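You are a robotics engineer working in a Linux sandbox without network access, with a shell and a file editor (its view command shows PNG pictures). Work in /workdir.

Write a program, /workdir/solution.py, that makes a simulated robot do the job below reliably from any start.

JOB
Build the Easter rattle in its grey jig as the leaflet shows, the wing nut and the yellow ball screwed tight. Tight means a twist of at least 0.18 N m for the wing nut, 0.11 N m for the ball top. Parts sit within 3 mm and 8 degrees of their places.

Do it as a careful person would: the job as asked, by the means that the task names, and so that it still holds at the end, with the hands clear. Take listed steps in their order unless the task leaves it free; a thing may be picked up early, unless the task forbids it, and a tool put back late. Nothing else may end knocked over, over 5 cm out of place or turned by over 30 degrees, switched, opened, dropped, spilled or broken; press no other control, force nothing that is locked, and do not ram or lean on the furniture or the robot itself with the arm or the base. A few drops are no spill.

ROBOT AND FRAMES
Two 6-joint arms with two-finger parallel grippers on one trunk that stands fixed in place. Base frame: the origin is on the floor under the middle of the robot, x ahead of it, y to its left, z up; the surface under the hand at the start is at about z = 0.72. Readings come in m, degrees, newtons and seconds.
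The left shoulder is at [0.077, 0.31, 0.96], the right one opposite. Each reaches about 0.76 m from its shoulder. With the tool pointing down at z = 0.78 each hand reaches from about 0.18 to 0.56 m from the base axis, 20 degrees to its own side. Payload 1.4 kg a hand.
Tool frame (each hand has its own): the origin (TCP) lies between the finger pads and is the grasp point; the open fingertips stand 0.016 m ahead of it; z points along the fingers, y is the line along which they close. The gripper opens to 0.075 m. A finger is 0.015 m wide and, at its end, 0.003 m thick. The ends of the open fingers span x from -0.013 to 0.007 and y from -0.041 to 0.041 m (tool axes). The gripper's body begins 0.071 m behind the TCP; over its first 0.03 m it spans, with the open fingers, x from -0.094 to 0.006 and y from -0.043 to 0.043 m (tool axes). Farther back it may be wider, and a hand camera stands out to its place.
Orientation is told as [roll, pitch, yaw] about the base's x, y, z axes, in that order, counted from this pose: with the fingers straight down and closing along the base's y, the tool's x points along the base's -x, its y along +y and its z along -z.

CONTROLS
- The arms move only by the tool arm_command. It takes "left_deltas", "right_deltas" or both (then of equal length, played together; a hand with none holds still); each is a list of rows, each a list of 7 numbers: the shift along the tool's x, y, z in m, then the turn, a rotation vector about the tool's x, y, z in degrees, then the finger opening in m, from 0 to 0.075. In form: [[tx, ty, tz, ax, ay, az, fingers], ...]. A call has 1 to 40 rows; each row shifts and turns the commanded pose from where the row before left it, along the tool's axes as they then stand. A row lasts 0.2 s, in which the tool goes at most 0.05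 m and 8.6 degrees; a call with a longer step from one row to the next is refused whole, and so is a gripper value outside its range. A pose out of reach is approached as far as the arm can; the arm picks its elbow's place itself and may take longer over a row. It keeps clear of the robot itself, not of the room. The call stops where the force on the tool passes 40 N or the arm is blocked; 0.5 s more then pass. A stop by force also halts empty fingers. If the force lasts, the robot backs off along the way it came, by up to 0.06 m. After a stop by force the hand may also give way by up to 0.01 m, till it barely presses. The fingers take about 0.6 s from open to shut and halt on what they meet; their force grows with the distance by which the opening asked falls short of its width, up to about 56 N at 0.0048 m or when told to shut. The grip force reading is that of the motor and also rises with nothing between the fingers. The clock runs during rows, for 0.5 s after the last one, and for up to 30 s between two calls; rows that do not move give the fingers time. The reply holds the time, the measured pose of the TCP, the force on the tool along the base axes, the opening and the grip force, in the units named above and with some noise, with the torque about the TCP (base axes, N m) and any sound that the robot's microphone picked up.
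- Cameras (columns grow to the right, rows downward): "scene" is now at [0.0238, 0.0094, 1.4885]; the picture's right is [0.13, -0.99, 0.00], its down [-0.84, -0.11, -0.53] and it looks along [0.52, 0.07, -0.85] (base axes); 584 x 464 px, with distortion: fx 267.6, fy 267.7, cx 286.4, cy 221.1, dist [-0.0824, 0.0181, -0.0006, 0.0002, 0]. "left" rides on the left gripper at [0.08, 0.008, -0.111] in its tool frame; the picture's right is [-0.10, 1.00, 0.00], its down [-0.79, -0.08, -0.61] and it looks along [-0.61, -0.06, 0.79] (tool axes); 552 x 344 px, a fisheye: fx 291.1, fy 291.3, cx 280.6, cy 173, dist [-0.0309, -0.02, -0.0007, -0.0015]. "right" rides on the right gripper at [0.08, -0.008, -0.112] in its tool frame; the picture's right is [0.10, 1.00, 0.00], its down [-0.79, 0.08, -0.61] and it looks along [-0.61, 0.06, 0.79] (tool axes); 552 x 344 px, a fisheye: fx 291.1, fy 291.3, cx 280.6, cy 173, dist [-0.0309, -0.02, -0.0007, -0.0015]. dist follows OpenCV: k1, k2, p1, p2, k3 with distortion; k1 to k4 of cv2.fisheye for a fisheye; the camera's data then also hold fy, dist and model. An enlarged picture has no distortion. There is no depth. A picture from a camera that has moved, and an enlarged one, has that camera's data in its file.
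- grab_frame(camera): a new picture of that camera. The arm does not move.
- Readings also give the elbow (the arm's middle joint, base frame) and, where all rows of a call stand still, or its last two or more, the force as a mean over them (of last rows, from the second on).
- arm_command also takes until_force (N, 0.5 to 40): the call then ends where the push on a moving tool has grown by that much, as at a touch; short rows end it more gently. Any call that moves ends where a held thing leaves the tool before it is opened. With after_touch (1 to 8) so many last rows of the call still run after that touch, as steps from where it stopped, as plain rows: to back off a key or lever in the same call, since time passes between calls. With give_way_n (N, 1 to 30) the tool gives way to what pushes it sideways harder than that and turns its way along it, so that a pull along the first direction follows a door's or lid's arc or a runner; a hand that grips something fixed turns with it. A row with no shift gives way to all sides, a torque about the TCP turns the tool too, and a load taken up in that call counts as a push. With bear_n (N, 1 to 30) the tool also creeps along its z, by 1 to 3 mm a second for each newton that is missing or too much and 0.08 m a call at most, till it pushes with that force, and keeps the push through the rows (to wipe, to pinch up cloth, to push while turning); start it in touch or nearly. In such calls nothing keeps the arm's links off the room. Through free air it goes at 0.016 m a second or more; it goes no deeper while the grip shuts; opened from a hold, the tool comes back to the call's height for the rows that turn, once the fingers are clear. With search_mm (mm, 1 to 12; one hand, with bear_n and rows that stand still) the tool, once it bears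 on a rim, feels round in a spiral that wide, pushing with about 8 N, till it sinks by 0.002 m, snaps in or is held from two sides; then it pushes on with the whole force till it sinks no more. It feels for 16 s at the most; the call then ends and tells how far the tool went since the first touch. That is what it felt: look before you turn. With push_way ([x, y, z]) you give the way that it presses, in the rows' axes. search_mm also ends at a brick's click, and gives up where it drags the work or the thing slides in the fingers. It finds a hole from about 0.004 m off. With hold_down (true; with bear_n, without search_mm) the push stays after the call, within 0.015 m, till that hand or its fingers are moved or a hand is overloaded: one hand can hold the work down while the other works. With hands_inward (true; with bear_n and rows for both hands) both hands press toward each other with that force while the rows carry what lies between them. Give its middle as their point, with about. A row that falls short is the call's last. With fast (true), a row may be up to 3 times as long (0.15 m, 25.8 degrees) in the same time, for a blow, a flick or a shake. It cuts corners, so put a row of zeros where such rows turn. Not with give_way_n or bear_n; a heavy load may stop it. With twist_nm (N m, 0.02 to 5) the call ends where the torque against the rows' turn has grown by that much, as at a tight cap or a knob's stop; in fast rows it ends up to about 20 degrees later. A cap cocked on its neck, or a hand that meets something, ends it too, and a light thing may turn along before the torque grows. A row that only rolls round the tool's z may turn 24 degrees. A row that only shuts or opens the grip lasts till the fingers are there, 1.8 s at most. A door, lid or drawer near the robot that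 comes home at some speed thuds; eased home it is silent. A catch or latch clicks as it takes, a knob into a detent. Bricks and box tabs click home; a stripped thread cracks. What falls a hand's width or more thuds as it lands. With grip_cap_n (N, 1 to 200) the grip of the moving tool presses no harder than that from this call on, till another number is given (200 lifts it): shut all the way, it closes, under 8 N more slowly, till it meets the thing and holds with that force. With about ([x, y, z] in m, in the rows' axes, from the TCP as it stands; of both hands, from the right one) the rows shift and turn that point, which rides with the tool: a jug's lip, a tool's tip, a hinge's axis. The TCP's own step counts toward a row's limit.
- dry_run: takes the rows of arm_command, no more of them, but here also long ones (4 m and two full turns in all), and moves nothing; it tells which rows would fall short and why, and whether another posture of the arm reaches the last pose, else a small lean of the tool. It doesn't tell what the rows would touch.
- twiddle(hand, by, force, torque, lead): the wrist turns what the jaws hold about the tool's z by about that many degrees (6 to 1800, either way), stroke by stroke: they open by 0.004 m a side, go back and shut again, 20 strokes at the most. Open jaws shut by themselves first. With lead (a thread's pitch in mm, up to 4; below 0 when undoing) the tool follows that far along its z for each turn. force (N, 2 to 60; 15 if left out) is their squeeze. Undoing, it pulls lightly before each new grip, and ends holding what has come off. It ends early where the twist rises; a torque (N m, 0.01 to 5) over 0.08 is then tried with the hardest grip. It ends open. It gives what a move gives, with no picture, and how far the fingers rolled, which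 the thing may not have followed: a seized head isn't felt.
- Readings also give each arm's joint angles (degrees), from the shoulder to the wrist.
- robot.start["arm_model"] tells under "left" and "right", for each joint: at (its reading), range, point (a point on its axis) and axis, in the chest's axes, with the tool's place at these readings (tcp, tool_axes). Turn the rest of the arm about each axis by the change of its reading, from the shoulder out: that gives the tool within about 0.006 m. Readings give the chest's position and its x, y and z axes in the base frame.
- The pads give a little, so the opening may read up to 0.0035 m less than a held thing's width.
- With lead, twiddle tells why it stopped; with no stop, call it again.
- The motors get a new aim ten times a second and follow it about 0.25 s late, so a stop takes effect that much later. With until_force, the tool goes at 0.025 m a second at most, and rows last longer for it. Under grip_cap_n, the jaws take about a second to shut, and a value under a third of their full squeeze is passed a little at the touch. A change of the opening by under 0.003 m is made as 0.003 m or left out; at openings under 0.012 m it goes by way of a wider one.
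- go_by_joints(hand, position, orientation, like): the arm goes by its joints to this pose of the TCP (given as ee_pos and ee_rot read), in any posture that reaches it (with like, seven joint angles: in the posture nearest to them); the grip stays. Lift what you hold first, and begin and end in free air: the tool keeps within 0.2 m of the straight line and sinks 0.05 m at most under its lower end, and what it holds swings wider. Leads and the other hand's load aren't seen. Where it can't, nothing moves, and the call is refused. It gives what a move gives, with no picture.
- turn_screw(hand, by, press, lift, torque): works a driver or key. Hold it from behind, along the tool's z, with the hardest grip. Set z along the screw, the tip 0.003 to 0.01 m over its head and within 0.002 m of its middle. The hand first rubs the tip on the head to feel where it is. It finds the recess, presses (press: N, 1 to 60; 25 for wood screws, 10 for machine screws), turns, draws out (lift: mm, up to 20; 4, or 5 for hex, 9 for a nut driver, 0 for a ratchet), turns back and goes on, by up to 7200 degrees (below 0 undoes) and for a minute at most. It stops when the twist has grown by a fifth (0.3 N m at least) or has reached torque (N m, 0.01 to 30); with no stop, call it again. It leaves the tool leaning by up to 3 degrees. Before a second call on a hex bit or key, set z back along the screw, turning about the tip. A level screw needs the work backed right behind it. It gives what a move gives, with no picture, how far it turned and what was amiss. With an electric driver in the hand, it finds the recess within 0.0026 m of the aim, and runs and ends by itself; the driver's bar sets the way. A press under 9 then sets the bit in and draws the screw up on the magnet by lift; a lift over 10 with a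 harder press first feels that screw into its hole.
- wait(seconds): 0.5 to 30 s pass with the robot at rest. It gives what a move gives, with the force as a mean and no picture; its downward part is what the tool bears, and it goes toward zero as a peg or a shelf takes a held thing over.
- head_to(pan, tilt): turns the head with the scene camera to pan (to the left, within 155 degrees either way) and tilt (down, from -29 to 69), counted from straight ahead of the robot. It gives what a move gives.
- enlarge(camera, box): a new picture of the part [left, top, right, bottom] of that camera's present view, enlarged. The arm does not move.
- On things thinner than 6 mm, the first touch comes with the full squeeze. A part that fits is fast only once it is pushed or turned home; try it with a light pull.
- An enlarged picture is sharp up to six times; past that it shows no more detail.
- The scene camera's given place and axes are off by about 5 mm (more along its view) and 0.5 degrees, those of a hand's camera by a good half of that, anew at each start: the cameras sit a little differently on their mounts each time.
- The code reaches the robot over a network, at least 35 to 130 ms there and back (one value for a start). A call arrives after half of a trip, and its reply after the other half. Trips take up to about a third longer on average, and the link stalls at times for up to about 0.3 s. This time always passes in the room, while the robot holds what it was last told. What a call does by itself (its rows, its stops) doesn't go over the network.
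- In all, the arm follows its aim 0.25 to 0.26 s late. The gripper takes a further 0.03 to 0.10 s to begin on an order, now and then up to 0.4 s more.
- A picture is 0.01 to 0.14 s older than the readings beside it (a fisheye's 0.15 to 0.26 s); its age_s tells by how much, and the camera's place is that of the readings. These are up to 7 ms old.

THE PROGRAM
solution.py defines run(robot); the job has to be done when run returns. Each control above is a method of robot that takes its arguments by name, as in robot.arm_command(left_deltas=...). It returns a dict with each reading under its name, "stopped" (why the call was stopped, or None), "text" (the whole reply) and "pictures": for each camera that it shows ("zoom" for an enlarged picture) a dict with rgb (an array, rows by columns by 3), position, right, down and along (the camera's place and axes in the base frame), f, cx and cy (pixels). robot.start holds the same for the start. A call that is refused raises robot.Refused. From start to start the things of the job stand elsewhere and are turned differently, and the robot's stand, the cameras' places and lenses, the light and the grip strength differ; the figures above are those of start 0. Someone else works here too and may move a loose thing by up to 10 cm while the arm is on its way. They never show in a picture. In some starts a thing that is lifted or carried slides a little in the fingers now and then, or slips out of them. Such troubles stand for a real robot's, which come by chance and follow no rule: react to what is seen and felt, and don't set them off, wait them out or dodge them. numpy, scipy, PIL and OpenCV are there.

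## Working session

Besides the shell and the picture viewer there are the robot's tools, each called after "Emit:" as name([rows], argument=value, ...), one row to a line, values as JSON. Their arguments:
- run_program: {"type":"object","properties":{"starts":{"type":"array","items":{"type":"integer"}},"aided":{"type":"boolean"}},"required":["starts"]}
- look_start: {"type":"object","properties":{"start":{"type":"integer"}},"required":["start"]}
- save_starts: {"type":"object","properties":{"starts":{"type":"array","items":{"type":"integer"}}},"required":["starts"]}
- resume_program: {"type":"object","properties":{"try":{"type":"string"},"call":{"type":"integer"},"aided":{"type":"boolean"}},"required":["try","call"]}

Start 0 reads:
time_s: 0.0
left_ee_pos: [0.2711, 0.4545, 0.9717]
left_ee_rot: [0.8, 0.1, 0.1]
left_ft_force: [-0.1, -0.7, 0.5]
left_wrist_torque: [0.01, -0.03, 0.02]
left_width: 0.075
left_grip_force: 0.0
left_joint angles: [-30.8, 5.4, 0.0, 100.9, 73.4, 90.7, -30.7]
left_elbow: [0.098, 0.3229, 1.2231]
right_ee_pos: [0.3006, -0.1433, 0.9979]
right_ee_rot: [0.1, 0.3, 0.1]
right_ft_force: [0.1, 0.0, 0.2]
right_wrist_torque: [0.02, 0.02, -0.02]
right_width: 0.075
right_grip_force: 0.0
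right_joint angles: [28.8, 11.9, 0.0, 87.4, 80.9, 89.8, 28.7]
right_elbow: [0.125, -0.2642, 1.218]
chest position: [0.0, -0.0002, 0.96]
chest axes: [[1.0, 0.0, 0.0], [0.0, 1.0, 0.0], [0.0, 0.0, 1.0]]
head pan, tilt: [7.6, 58.3]
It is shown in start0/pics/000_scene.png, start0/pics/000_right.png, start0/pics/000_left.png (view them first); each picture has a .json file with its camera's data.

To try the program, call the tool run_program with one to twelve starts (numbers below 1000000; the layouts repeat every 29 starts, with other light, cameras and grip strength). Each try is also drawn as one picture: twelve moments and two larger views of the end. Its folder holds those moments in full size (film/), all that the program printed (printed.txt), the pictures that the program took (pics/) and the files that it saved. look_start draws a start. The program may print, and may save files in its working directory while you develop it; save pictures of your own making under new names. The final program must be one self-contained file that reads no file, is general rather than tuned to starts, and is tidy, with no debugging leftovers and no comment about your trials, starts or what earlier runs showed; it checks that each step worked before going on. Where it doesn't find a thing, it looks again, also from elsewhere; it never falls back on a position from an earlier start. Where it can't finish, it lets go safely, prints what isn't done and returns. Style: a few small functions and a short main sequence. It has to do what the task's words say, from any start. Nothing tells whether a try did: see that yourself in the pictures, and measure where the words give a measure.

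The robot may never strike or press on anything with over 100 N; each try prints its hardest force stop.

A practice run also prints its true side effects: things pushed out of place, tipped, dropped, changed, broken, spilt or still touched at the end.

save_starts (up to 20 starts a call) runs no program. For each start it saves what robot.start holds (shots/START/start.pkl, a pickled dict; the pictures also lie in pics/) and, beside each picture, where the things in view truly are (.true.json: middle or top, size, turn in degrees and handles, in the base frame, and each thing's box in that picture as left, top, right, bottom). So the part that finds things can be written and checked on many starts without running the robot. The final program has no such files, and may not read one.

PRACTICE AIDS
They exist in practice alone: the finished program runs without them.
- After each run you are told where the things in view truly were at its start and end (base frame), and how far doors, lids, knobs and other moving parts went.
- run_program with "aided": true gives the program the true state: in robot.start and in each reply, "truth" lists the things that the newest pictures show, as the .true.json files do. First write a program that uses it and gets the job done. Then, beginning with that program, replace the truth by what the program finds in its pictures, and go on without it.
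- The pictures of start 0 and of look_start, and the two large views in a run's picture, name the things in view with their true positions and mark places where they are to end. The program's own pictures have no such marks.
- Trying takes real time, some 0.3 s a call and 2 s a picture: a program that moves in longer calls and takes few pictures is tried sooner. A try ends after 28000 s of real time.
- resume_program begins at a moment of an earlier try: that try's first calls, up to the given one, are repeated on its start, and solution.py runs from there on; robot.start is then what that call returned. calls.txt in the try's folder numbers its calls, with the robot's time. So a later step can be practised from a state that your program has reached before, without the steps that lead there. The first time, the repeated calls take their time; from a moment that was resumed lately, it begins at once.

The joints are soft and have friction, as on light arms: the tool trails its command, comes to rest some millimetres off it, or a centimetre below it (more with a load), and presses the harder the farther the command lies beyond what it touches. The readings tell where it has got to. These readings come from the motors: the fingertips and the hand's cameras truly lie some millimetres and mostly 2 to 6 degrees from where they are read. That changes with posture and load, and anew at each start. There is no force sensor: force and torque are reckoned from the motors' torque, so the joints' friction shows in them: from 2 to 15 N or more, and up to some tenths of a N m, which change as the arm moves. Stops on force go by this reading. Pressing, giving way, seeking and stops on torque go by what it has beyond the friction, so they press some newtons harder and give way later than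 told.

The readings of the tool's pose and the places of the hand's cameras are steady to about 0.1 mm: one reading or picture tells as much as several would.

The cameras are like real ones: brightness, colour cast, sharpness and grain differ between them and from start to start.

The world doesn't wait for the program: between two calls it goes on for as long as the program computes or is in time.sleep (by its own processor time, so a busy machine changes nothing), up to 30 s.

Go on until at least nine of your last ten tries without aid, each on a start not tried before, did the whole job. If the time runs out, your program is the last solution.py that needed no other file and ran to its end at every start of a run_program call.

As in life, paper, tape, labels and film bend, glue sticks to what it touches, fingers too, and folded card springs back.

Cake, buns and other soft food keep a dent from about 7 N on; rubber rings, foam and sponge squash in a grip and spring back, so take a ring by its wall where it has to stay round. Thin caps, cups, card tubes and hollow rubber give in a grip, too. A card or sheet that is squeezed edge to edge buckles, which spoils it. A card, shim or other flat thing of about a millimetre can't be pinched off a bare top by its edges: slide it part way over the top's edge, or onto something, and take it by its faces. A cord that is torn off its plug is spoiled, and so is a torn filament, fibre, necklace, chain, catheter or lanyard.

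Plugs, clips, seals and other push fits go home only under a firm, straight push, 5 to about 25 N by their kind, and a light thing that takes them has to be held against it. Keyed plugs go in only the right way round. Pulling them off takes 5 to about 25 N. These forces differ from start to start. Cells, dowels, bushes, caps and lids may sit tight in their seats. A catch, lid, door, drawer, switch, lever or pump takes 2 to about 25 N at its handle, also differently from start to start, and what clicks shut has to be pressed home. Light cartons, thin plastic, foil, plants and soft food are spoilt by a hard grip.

```bash
cd /workdir; ls -laR . | head -50; cat start0/pics/*.json; nproc; free -g; python3 -c "import cv2, scipy, numpy; print(cv2.__version__, scipy.__version__, numpy.__version__)"
```

```text
.:
total 16
drwxr-xr-x  4 agent agent 4096 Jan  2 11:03 .
drwxr-xr-x 22 root  root  4096 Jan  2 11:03 ..
drwxr-xr-x  2 agent agent 4096 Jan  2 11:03 pics
drwxr-xr-x  3 agent agent 4096 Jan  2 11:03 start0

./pics:
total 8
drwxr-xr-x 2 agent agent 4096 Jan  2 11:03 .
drwxr-xr-x 4 agent agent 4096 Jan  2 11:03 ..

./start0:
total 12
drwxr-xr-x 3 agent agent 4096 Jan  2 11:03 .
drwxr-xr-x 4 agent agent 4096 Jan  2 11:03 ..
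drwxr-xr-x 2 agent agent 4096 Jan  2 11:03 pics

./start0/pics:
total 964
drwxr-xr-x 2 agent agent   4096 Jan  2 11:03 .
drwxr-xr-x 3 agent agent   4096 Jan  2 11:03 ..
-rw-r--r-- 1 agent agent    275 Jan  1  1970 000_left.json
-rw-r--r-- 1 agent agent 276945 Jan  1  1970 000_left.png
-rw-r--r-- 1 agent agent    271 Jan  1  1970 000_right.json
-rw-r--r-- 1 agent agent 267471 Jan  1  1970 000_right.png
-rw-r--r-- 1 agent agent    276 Jan  1  1970 000_scene.json
-rw-r--r-- 1 agent agent 416038 Jan  1  1970 000_scene.png
{"position": [0.1901, 0.4611, 1.0844], "right": [0.0949, 0.9954, 0.0143], "down": [0.787, -0.0838, 0.6113], "along": [0.6096, -0.0468, -0.7913], "f": 291.1, "cx": 280.6, "cy": 173.0, "fy": 291.3, "dist": [-0.0309, -0.02, -0.0007, -0.0015], "model": "fisheye", "age_s": 0.207}{"position": [0.2214, -0.151, 1.1099], "right": [-0.1, 0.995, 0.0017], "down": [0.7893, 0.0783, 0.6089], "along": [0.6057, 0.0622, -0.7932], "f": 291.1, "cx": 280.6, "cy": 173.0, "fy": 291.3, "dist": [-0.0309, -0.02, -0.0007, -0.0015], "model": "fisheye", "age_s": 0.168}{"position": [0.0238, 0.0094, 1.4885], "right": [0.1331, -0.9911, 0.0], "down": [-0.8434, -0.1133, -0.5252], "along": [0.5205, 0.0699, -0.851], "f": 267.6, "cx": 286.4, "cy": 221.1, "fy": 267.7, "dist": [-0.0824, 0.0181, -0.0006, 0.0002, 0], "model": "radial", "age_s": 0.096}2
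               total        used        free      shared  buff/cache   available
Mem:               3           0           3           0           0           3
Swap:              0           0           0
4.12.0 1.16.1 2.3.5
```

View /workdir/start0/pics/000_scene.png

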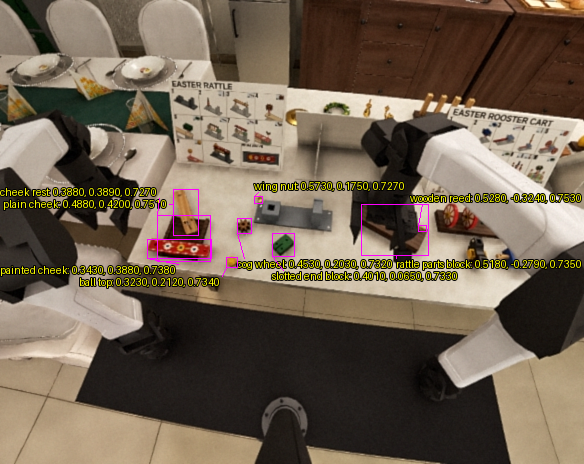

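View /workdir/start0/pics/000_right.png

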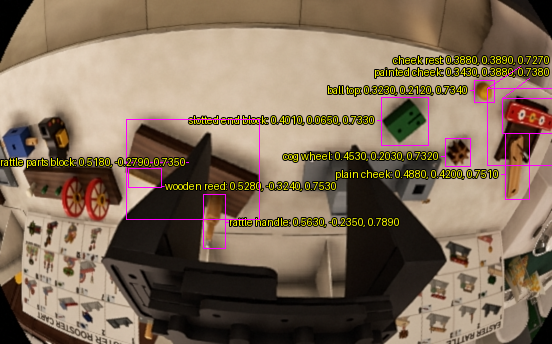

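View /workdir/start0/pics/000_left.png

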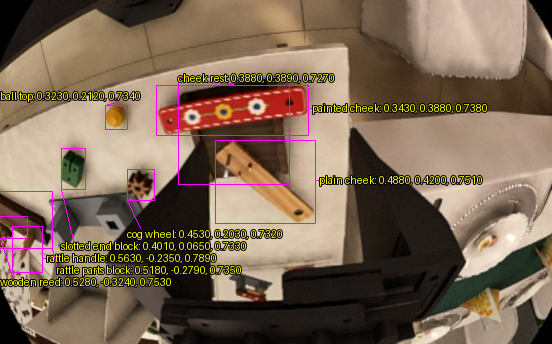

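```bash
cd /workdir; cat > solution.py <<'EOF'
import numpy as np, pickle
def run(robot):
    print({k:v for k,v in robot.start.items() if k not in ('pictures',)})
    print([m for m in dir(robot) if not m.startswith('__')])
    for box in ([165,75,295,175],[168,88,230,130],[225,88,288,130],[168,115,230,150],[225,115,288,150],[168,140,230,172],[225,140,288,172],[245,185,345,245],[140,180,240,275],[215,185,305,275],[350,180,450,270]):
        r=robot.enlarge(camera='scene',box=box)
        print(r['text'])
        print({k:(v if k!='rgb' else v.shape) for k,v in r['pictures']['zoom'].items()})
EOF
```

```text
(no output)
```

Emit:
run_program(starts=[0], aided=true)

```text
start 0: the program ran to its end; ended at 1 s after 11 calls; force stops 0; side effects: none; picture: runs/001_start0/film.png
truly, at the start (base frame, m): rattle handle middle [0.563, -0.235, 0.789], turned -117.0 degrees; plain cheek middle [0.488, 0.42, 0.751], turned -146.0 degrees; cog wheel middle [0.453, 0.203, 0.732], turned -121.0 degrees; slotted end block middle [0.401, 0.065, 0.733], turned -40.0 degrees; wooden reed middle [0.528, -0.324, 0.753], turned -117.0 degrees; painted cheek middle [0.343, 0.388, 0.738], turned -89.0 degrees; wing nut middle [0.573, 0.175, 0.727], turned -139.0 degrees; ball top middle [0.323, 0.212, 0.734], turned 169.0 degrees; cheek rest middle [0.388, 0.389, 0.727], turned -89.0 degrees; rattle parts block middle [0.518, -0.279, 0.735], turned -117.0 degrees
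truly, at the end (base frame, m): rattle handle middle [0.563, -0.235, 0.789], turned -117.0 degrees; plain cheek middle [0.488, 0.42, 0.751], turned -146.0 degrees; cog wheel middle [0.453, 0.203, 0.732], turned -121.0 degrees; slotted end block middle [0.401, 0.065, 0.733], turned -40.0 degrees; wooden reed middle [0.528, -0.324, 0.753], turned -117.0 degrees; painted cheek middle [0.343, 0.388, 0.738], turned -89.0 degrees; wing nut middle [0.573, 0.175, 0.727], turned -139.0 degrees; ball top middle [0.323, 0.212, 0.734], turned 169.0 degrees; cheek rest middle [0.388, 0.389, 0.727], turned -89.0 degrees; rattle parts block middle [0.518, -0.279, 0.735], turned -117.0 degrees
22.4, 'cx': 569.4, 'cy': 1263.0, 'age_s': 0.097, 'rgb': (462, 584, 3)}
9.00 times; it has an f, cx and cy of its own
{'position': array([0.0238, 0.0094, 1.4885]), 'right': array([ 0.1331, -0.9911,  0.    ]), 'down': array([-0.8434, -0.1133, -0.5252]), 'along': array([ 0.5205,  0.0699, -0.851 ]), 'f': 2408.4, 'cx': 1095.9, 'cy': 1044.2, 'age_s': 0.117, 'rgb': (462, 584, 3)}
9.12 times; it has an f, cx and cy of its own
{'position': array([0.0238, 0.0094, 1.4885]), 'right': array([ 0.1331, -0.9911,  0.    ]), 'down': array([-0.8434, -0.1133, -0.5252]), 'along': array([ 0.5205,  0.0699, -0.851 ]), 'f': 2440.2, 'cx': 569.3, 'cy': 1048.5, 'age_s': 0.104, 'rgb': (462, 584, 3)}
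9.07 times; it has an f, cx and cy of its own
{'position': array([0.0238, 0.0094, 1.4885]), 'right': array([ 0.1331, -0.9911,  0.    ]), 'down': array([-0.8434, -0.1133, -0.5252]), 'along': array([ 0.5205,  0.0699, -0.851 ]), 'f': 2425.9, 'cx': 1098.8, 'cy': 830.3, 'age_s': 0.104, 'rgb': (462, 584, 3)}
9.16 times; it has an f, cx and cy of its own
{'position': array([0.0238, 0.0094, 1.4885]), 'right': array([ 0.1331, -0.9911,  0.    ]), 'down': array([-0.8434, -0.1133, -0.5252]), 'along': array([ 0.5205,  0.0699, -0.851 ]), 'f': 2451.0, 'cx': 569.2, 'cy': 831.3, 'age_s': 0.114, 'rgb': (462, 584, 3)}
5.82 times; it has an f, cx and cy of its own
{'position': array([0.0238, 0.0094, 1.4885]), 'right': array([ 0.1331, -0.9911,  0.    ]), 'down': array([-0.8434, -0.1133, -0.5252]), 'along': array([ 0.5205,  0.0699, -0.851 ]), 'f': 1556.6, 'cx': 241.5, 'cy': 266.6, 'age_s': 0.091, 'rgb': (462, 584, 3)}
4.74 times; it has an f, cx and cy of its own
{'position': array([0.0238, 0.0094, 1.4885]), 'right': array([ 0.1331, -0.9911,  0.    ]), 'down': array([-0.8434, -0.1133, -0.5252]), 'along': array([ 0.5205,  0.0699, -0.851 ]), 'f': 1267.2, 'cx': 758.6, 'cy': 199.2, 'age_s': 0.112, 'rgb': (462, 584, 3)}
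5.09 times; it has an f, cx and cy of its own
{'position': array([0.0238, 0.0094, 1.4885]), 'right': array([ 0.1331, -0.9911,  0.    ]), 'down': array([-0.8434, -0.1133, -0.5252]), 'along': array([ 0.5205,  0.0699, -0.851 ]), 'f': 1361.9, 'cx': 427.8, 'cy': 184.9, 'age_s': 0.089, 'rgb': (462, 584, 3)}
4.98 times; it has an f, cx and cy of its own
{'position': array([0.0238, 0.0094, 1.4885]), 'right': array([ 0.1331, -0.9911,  0.    ]), 'down': array([-0.8434, -0.1133, -0.5252]), 'along': array([ 0.5205,  0.0699, -0.851 ]), 'f': 1331.6, 'cx': -287.5, 'cy': 210.3, 'age_s': 0.099, 'rgb': (462, 584, 3)}
```

Emit:
save_starts(starts=[0,1,2,3,4,5,6,7,8,9,10,11,12,13,14])

```text
shots/0: start.pkl, pics/000_scene.true.json, pics/000_right.true.json, pics/000_left.true.json
shots/1: start.pkl, pics/000_scene.true.json, pics/000_right.true.json, pics/000_left.true.json
shots/2: start.pkl, pics/000_scene.true.json, pics/000_right.true.json, pics/000_left.true.json
shots/3: start.pkl, pics/000_scene.true.json, pics/000_right.true.json, pics/000_left.true.json
shots/4: start.pkl, pics/000_scene.true.json, pics/000_right.true.json, pics/000_left.true.json
shots/5: start.pkl, pics/000_scene.true.json, pics/000_right.true.json, pics/000_left.true.json
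shots/6: start.pkl, pics/000_scene.true.json, pics/000_right.true.json, pics/000_left.true.json
shots/7: start.pkl, pics/000_scene.true.json, pics/000_right.true.json, pics/000_left.true.json
shots/8: start.pkl, pics/000_scene.true.json, pics/000_right.true.json, pics/000_left.true.json
shots/9: start.pkl, pics/000_scene.true.json, pics/000_right.true.json, pics/000_left.true.json
shots/10: start.pkl, pics/000_scene.true.json, pics/000_right.true.json, pics/000_left.true.json
shots/11: start.pkl, pics/000_scene.true.json, pics/000_right.true.json, pics/000_left.true.json
shots/12: start.pkl, pics/000_scene.true.json, pics/000_right.true.json, pics/000_left.true.json
shots/13: start.pkl, pics/000_scene.true.json, pics/000_right.true.json, pics/000_left.true.json
shots/14: start.pkl, pics/000_scene.true.json, pics/000_right.true.json, pics/000_left.true.json
```

```bash
cd /workdir; ls -R runs/001_start0 | head -60; head -c 6000 runs/001_start0/printed.txt; echo; cat shots/0/pics/000_scene.true.json
```

```text
runs/001_start0:
calls.txt
film
film.png
pics
printed.txt
solution.py

runs/001_start0/film:
00_0s.png
01_0s.png
02_0s.png
03_0s.png
04_0s.png
05_0s.png
06_1s.png
07_1s.png
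08_1s.png
09_1s.png
10_1s.png
11_1s.png

runs/001_start0/pics:
000_left.json
000_left.png
000_right.json
000_right.png
000_scene.json
000_scene.png
001_zoom.json
001_zoom.png
002_zoom.json
002_zoom.png
003_zoom.json
003_zoom.png
004_zoom.json
004_zoom.png
005_zoom.json
005_zoom.png
006_zoom.json
006_zoom.png
007_zoom.json
007_zoom.png
008_zoom.json
008_zoom.png
009_zoom.json
009_zoom.png
010_zoom.json
010_zoom.png
011_zoom.json
011_zoom.png
{'stopped': None, 'text': 'time_s: 0.0\nleft_ee_pos: [0.2711, 0.4545, 0.9717]\nleft_ee_rot: [0.8, 0.1, 0.1]\nleft_ft_force: [-0.1, -0.7, 0.5]\nleft_wrist_torque: [0.01, -0.03, 0.02]\nleft_width: 0.075\nleft_grip_force: 0.0\nleft_joint angles: [-30.8, 5.4, 0.0, 100.9, 73.4, 90.7, -30.7]\nleft_elbow: [0.098, 0.3229, 1.2231]\nright_ee_pos: [0.3006, -0.1433, 0.9979]\nright_ee_rot: [0.1, 0.3, 0.1]\nright_ft_force: [0.1, 0.0, 0.2]\nright_wrist_torque: [0.02, 0.02, -0.02]\nright_width: 0.075\nright_grip_force: 0.0\nright_joint angles: [28.8, 11.9, 0.0, 87.4, 80.9, 89.8, 28.7]\nright_elbow: [0.125, -0.2642, 1.218]\nchest position: [0.0, -0.0002, 0.96]\nchest axes: [[1.0, 0.0, 0.0], [0.0, 1.0, 0.0], [0.0, 0.0, 1.0]]\nhead pan, tilt: [7.6, 58.3]', 'time_s': 0.0, 'left_ee_pos': [0.2711, 0.4545, 0.9717], 'left_ee_rot': [0.8, 0.1, 0.1], 'left_ft_force': [-0.1, -0.7, 0.5], 'left_wrist_torque': [0.01, -0.03, 0.02], 'left_width': 0.075, 'left_grip_force': 0.0, 'left_joint angles': [-30.8, 5.4, 0.0, 100.9, 73.4, 90.7, -30.7], 'left_elbow': [0.098, 0.3229, 1.2231], 'right_ee_pos': [0.3006, -0.1433, 0.9979], 'right_ee_rot': [0.1, 0.3, 0.1], 'right_ft_force': [0.1, 0.0, 0.2], 'right_wrist_torque': [0.02, 0.02, -0.02], 'right_width': 0.075, 'right_grip_force': 0.0, 'right_joint angles': [28.8, 11.9, 0.0, 87.4, 80.9, 89.8, 28.7], 'right_elbow': [0.125, -0.2642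, 1.218], 'chest position': [0.0, -0.0002, 0.96], 'chest axes': [[1.0, 0.0, 0.0], [0.0, 1.0, 0.0], [0.0, 0.0, 1.0]], 'head pan, tilt': [7.6, 58.3], 'truth': [{'name': 'rattle handle', 'centre': [0.563, -0.235, 0.789], 'size': [0.022, 0.022, 0.126], 'yaw': -117.0, 'tilt': 0, 'foot_top_z': [0.726, 0.851]}, {'name': 'plain cheek', 'centre': [0.488, 0.42, 0.751], 'size': [0.2, 0.04, 0.054], 'yaw': -146.0, 'tilt': 2, 'foot_top_z': [0.72, 0.782]}, {'name': 'cog wheel', 'centre': [0.453, 0.203, 0.732], 'size': [0.042, 0.042, 0.024], 'yaw': -121.0, 'tilt': 0, 'foot_top_z': [0.72, 0.744]}, {'name': 'slotted end block', 'centre': [0.401, 0.065, 0.733], 'size': [0.06, 0.04, 0.026], 'yaw': -40.0, 'tilt': 0, 'foot_top_z': [0.72, 0.745]}, {'name': 'wooden reed', 'centre': [0.528, -0.324, 0.753], 'size': [0.13, 0.003, 0.024], 'yaw': -117.0, 'tilt': 0, 'foot_top_z': [0.741, 0.765]}, {'name': 'painted cheek', 'centre': [0.343, 0.388, 0.738], 'size': [0.2, 0.04, 0.008], 'yaw': -89.0, 'tilt': 0, 'foot_top_z': [0.734, 0.742]}, {'name': 'wing nut', 'centre': [0.573, 0.175, 0.727], 'size': [0.033, 0.014, 0.018], 'yaw': -139.0, 'tilt': 90, 'foot_top_z': [0.72, 0.734]}, {'name': 'ball top', 'centre': [0.323, 0.212, 0.734], 'size': [0.03, 0.03, 0.028], 'yaw': 169.0, 'tilt': 0, 'foot_top_z': [0.72, 0.748]}, {'name': 'cheek rest', 'centre': [0.388, 0.389, 0.727], 'size': [0.13, 0.15, 0.014], 'yaw': -89.0, 'tilt': 0, 'foot_top_z': [0.72, 0.734]}, {'name': 'rattle parts block', 'centre': [0.518, -0.279, 0.735], 'size': [0.22, 0.09, 0.03], 'yaw': -117.0, 'tilt': 0, 'foot_top_z': [0.72, 0.75]}], 'arm_model': {'left': {'at': [-30.79, 5.35, 0.0, 100.89, 73.39, 90.73, -30.72], 'range': [[-148.0, 173.0], [-88.0, 118.0], [0.0, 0.0], [2.0, 175.0], [-88.0, 88.0], [2.0, 178.0], [-118.0, 118.0]], 'point': [[0.06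, 0.3, -0.0409], [0.0772, 0.3102, 0.0], [0.0772, 0.3102, 0.0], [0.0983, 0.3228, 0.2628], [0.3148, 0.4518, 0.2519], [0.3491, 0.4723, 0.1782], [0.3152, 0.4526, 0.1426]], 'axis': [[0.0, 0.0, -1.0], [-0.5119, 0.859, 0.0], [0.0, 0.0, 0.0], [-0.5119, 0.859, 0.0], [-0.5119, 0.859, 0.0], [0.859, 0.5119, 0.0064], [0.001, -0.0141, 0.9999]], 'slides': [False, False, False, False, False, False, False], 'tcp': [0.271, 0.4544, 0.0117], 'tool_axes': [[-1.0, -0.0014, 0.001], [-0.0013, 0.9999, 0.0141], [-0.001, 0.0141, -0.9999]]}, 'right': {'at': [28.77, 11.9, 0.0, 87.4, 80.94, 89.78, 28.7], 'range': [[-148.0, 173.0], [-88.0, 118.0], [0.0, 0.0], [2.0, 175.0], [-88.0, 88.0], [2.0, 178.0], [-118.0, 118.0]], 'point': [[0.06, -0.3, -0.0409], [0.0775, -0.2904, 0.0], [0.0775, -0.2904, 0.0], [0.1252, -0.2642, 0.2583], [0.3457, -0.1431, 0.278], [0.38, -0.1243, 0.2038], [0.3452, -0.1432, 0.1687]], 'axis': [[0.0, 0.0, 1.0], [-0.4813, 0.8766, 0.0], [0.0, 0.0, 0.0], [-0.4813, 0.8766, 0.0], [-0.4813, 0.8766, 0.0], [-0.8766, -0.4813, 0.0041], [-0.0054, 0.0014, -1.0]], 'slides': [False, False, False, False, False, False, False], 'tcp': [0.3005, -0.1431, 0.0379], 'tool_axes': [[-1.0, -0.0013, 0.0054], [-0.0013, 1.0, 0.0014], [-0.0054, 0.0014, -1.0]]}}}
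['Refused', '_answer', '_n', 'start']
4.32 times; it has an f, cx and cy of its own
{'position': array([0.0238, 0.0094, 1.4885]), 'right': array([ 0.1331, -0.9911,  0.    ]), 'down': array([-0.8434, -0.1133, -0.5252]), 'along': array([ 0.5205,  0.0699, -0.851 ]), 'f': 1156.4, 'cx': 546.0, 'cy': 658.8, 'age_s': 0.109, 'rgb': (462, 584, 3)}
8.92 times; it has an f, cx and cy of its own
{'position': array([0.0238, 0.0094, 1.4885]), 'right': array([ 0.1331, -0.9911,  0.    ]), 'down': array([-0.8434, -0.1133, -0.5252]), 'along': array([ 0.5205,  0.0699, -0.851 ]), 'f': 2387.6, 'cx': 1093.9, 'cy': 1256.5, 'age_s': 0.119, 'rgb': (462, 584, 3)}
9.05 times; it has an f, cx and cy of its own
{'position': array([0.0238, 0.0094, 1.4885]), 'right': array([ 0.1331, -0.9911,  0.    ]), 'down': array([-0.8434, -0.1133, -0.5252]), 'along': array([ 0.5205,  0.0699, -0.851 ]), 'f': 2422.4, 'cx': 569.4, 'cy': 1263.0, 'age_s': 0.097, 'rgb': (462, 584, 3)}
9.00 times; it has an f, cx and cy of its own
{'position': array([0.0238, 0.0094, 1.4885]), 'right': array([ 0.1331, -0.9911,  0.    ]), 'down': array([-0.8434, -0.1133, -0.5252]), 'along': array([ 0.5205,  0.0699, -0.851 ]), 'f': 2408.4, 'cx': 1095.9, 'cy': 1044.2, 'age_s': 0.117, 'rgb': (462, 584, 3)}
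9.12 times; it has an f, cx and cy of its own
{'position': array([0.0238, 0.0094, 1.4885]), 'right': array([ 0.1331, -0.9911,  0.    ]), 'down': array([-0.8434, -0.1133, -0.5252]), 'along': array([ 0.5205,  0.0699, -0.851 ]), 'f': 2440.2, 'cx': 569.3, 'cy': 1048.5, 'age_s': 0.104, 'rgb': (462, 584, 3)}
9.07 times; it has an f, cx and cy of 
{"time_s": 0.0, "things": [{"name": "rattle handle", "centre": [0.563, -0.235, 0.789], "size": [0.022, 0.022, 0.126], "yaw": -117.0, "tilt": 0, "foot_top_z": [0.726, 0.851]}, {"name": "plain cheek", "centre": [0.488, 0.42, 0.751], "size": [0.2, 0.04, 0.054], "yaw": -146.0, "tilt": 2, "foot_top_z": [0.72, 0.782], "box": [173, 189, 198, 235]}, {"name": "cog wheel", "centre": [0.453, 0.203, 0.732], "size": [0.042, 0.042, 0.024], "yaw": -121.0, "tilt": 0, "foot_top_z": [0.72, 0.744], "box": [237, 218, 251, 233]}, {"name": "slotted end block", "centre": [0.401, 0.065, 0.733], "size": [0.06, 0.04, 0.026], "yaw": -40.0, "tilt": 0, "foot_top_z": [0.72, 0.745], "box": [272, 233, 294, 256]}, {"name": "wooden reed", "centre": [0.528, -0.324, 0.753], "size": [0.13, 0.003, 0.024], "yaw": -117.0, "tilt": 0, "foot_top_z": [0.741, 0.765], "box": [418, 225, 426, 231]}, {"name": "painted cheek", "centre": [0.343, 0.388, 0.738], "size": [0.2, 0.04, 0.008], "yaw": -89.0, "tilt": 0, "foot_top_z": [0.734, 0.742], "box": [147, 239, 211, 258]}, {"name": "wing nut", "centre": [0.573, 0.175, 0.727], "size": [0.033, 0.014, 0.018], "yaw": -139.0, "tilt": 90, "foot_top_z": [0.72, 0.734], "box": [254, 196, 262, 203]}, {"name": "ball top", "centre": [0.323, 0.212, 0.734], "size": [0.03, 0.03, 0.028], "yaw": 169.0, "tilt": 0, "foot_top_z": [0.72, 0.748], "box": [226, 257, 237, 267]}, {"name": "cheek rest", "centre": [0.388, 0.389, 0.727], "size": [0.13, 0.15, 0.014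], "yaw": -89.0, "tilt": 0, "foot_top_z": [0.72, 0.734], "box": [157, 215, 210, 261]}, {"name": "rattle parts block", "centre": [0.518, -0.279, 0.735], "size": [0.22, 0.09, 0.03], "yaw": -117.0, "tilt": 0, "foot_top_z": [0.72, 0.75], "box": [361, 204, 428, 255]}]}
```

View /workdir/runs/001_start0/film.png

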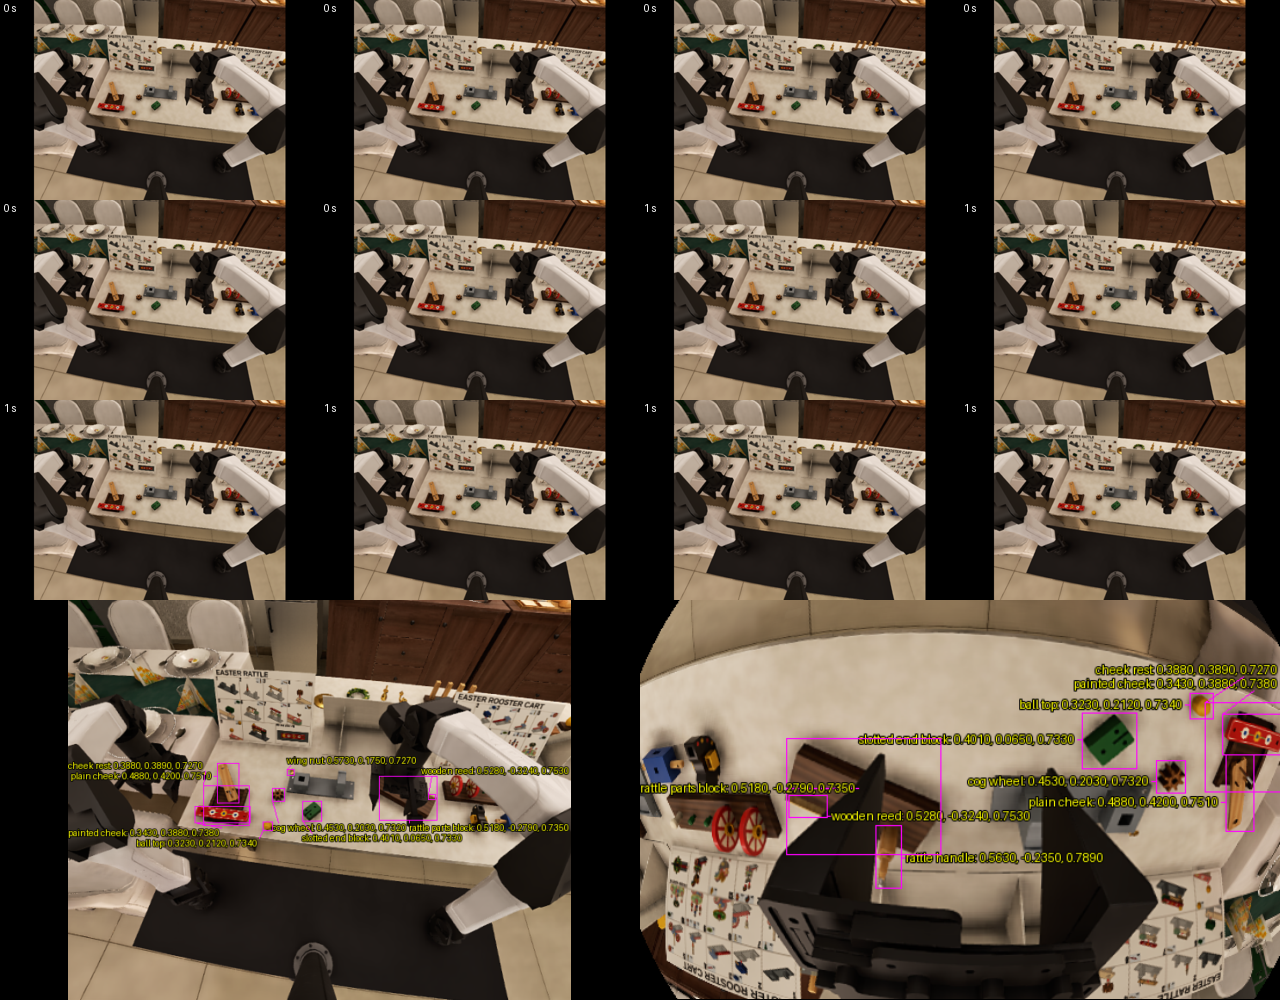

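```bash
cd /workdir; mkdir -p dev; cat > dev/mont.py <<'EOF'
import sys, cv2, numpy as np
def mont(files,out,cols=2,scale=1.0):
    ims=[cv2.imread(f) if isinstance(f,str) else f for f in files]
    if scale!=1: ims=[cv2.resize(i,None,fx=scale,fy=scale,interpolation=cv2.INTER_AREA if scale<1 else cv2.INTER_CUBIC) for i in ims]
    h=max(i.shape[0] for i in ims); w=max(i.shape[1] for i in ims)
    rows=(len(ims)+cols-1)//cols
    M=np.zeros((rows*h,cols*w,3),np.uint8)
    for k,i in enumerate(ims):
        M[k//cols*h:k//cols*h+i.shape[0],k%cols*w:k%cols*w+i.shape[1]]=i
    cv2.imwrite(out,M)
if __name__=='__main__':
    mont(sys.argv[4:],sys.argv[1],int(sys.argv[2]),float(sys.argv[3]))
EOF
cd runs/001_start0/pics; python3 /workdir/dev/mont.py /tmp/a.png 2 1 00[2-7]_zoom.png;  python3 /workdir/dev/mont.py /tmp/b.png 2 1 00[89]_zoom.png 01[01]_zoom.png
```

```text
(no output)
```

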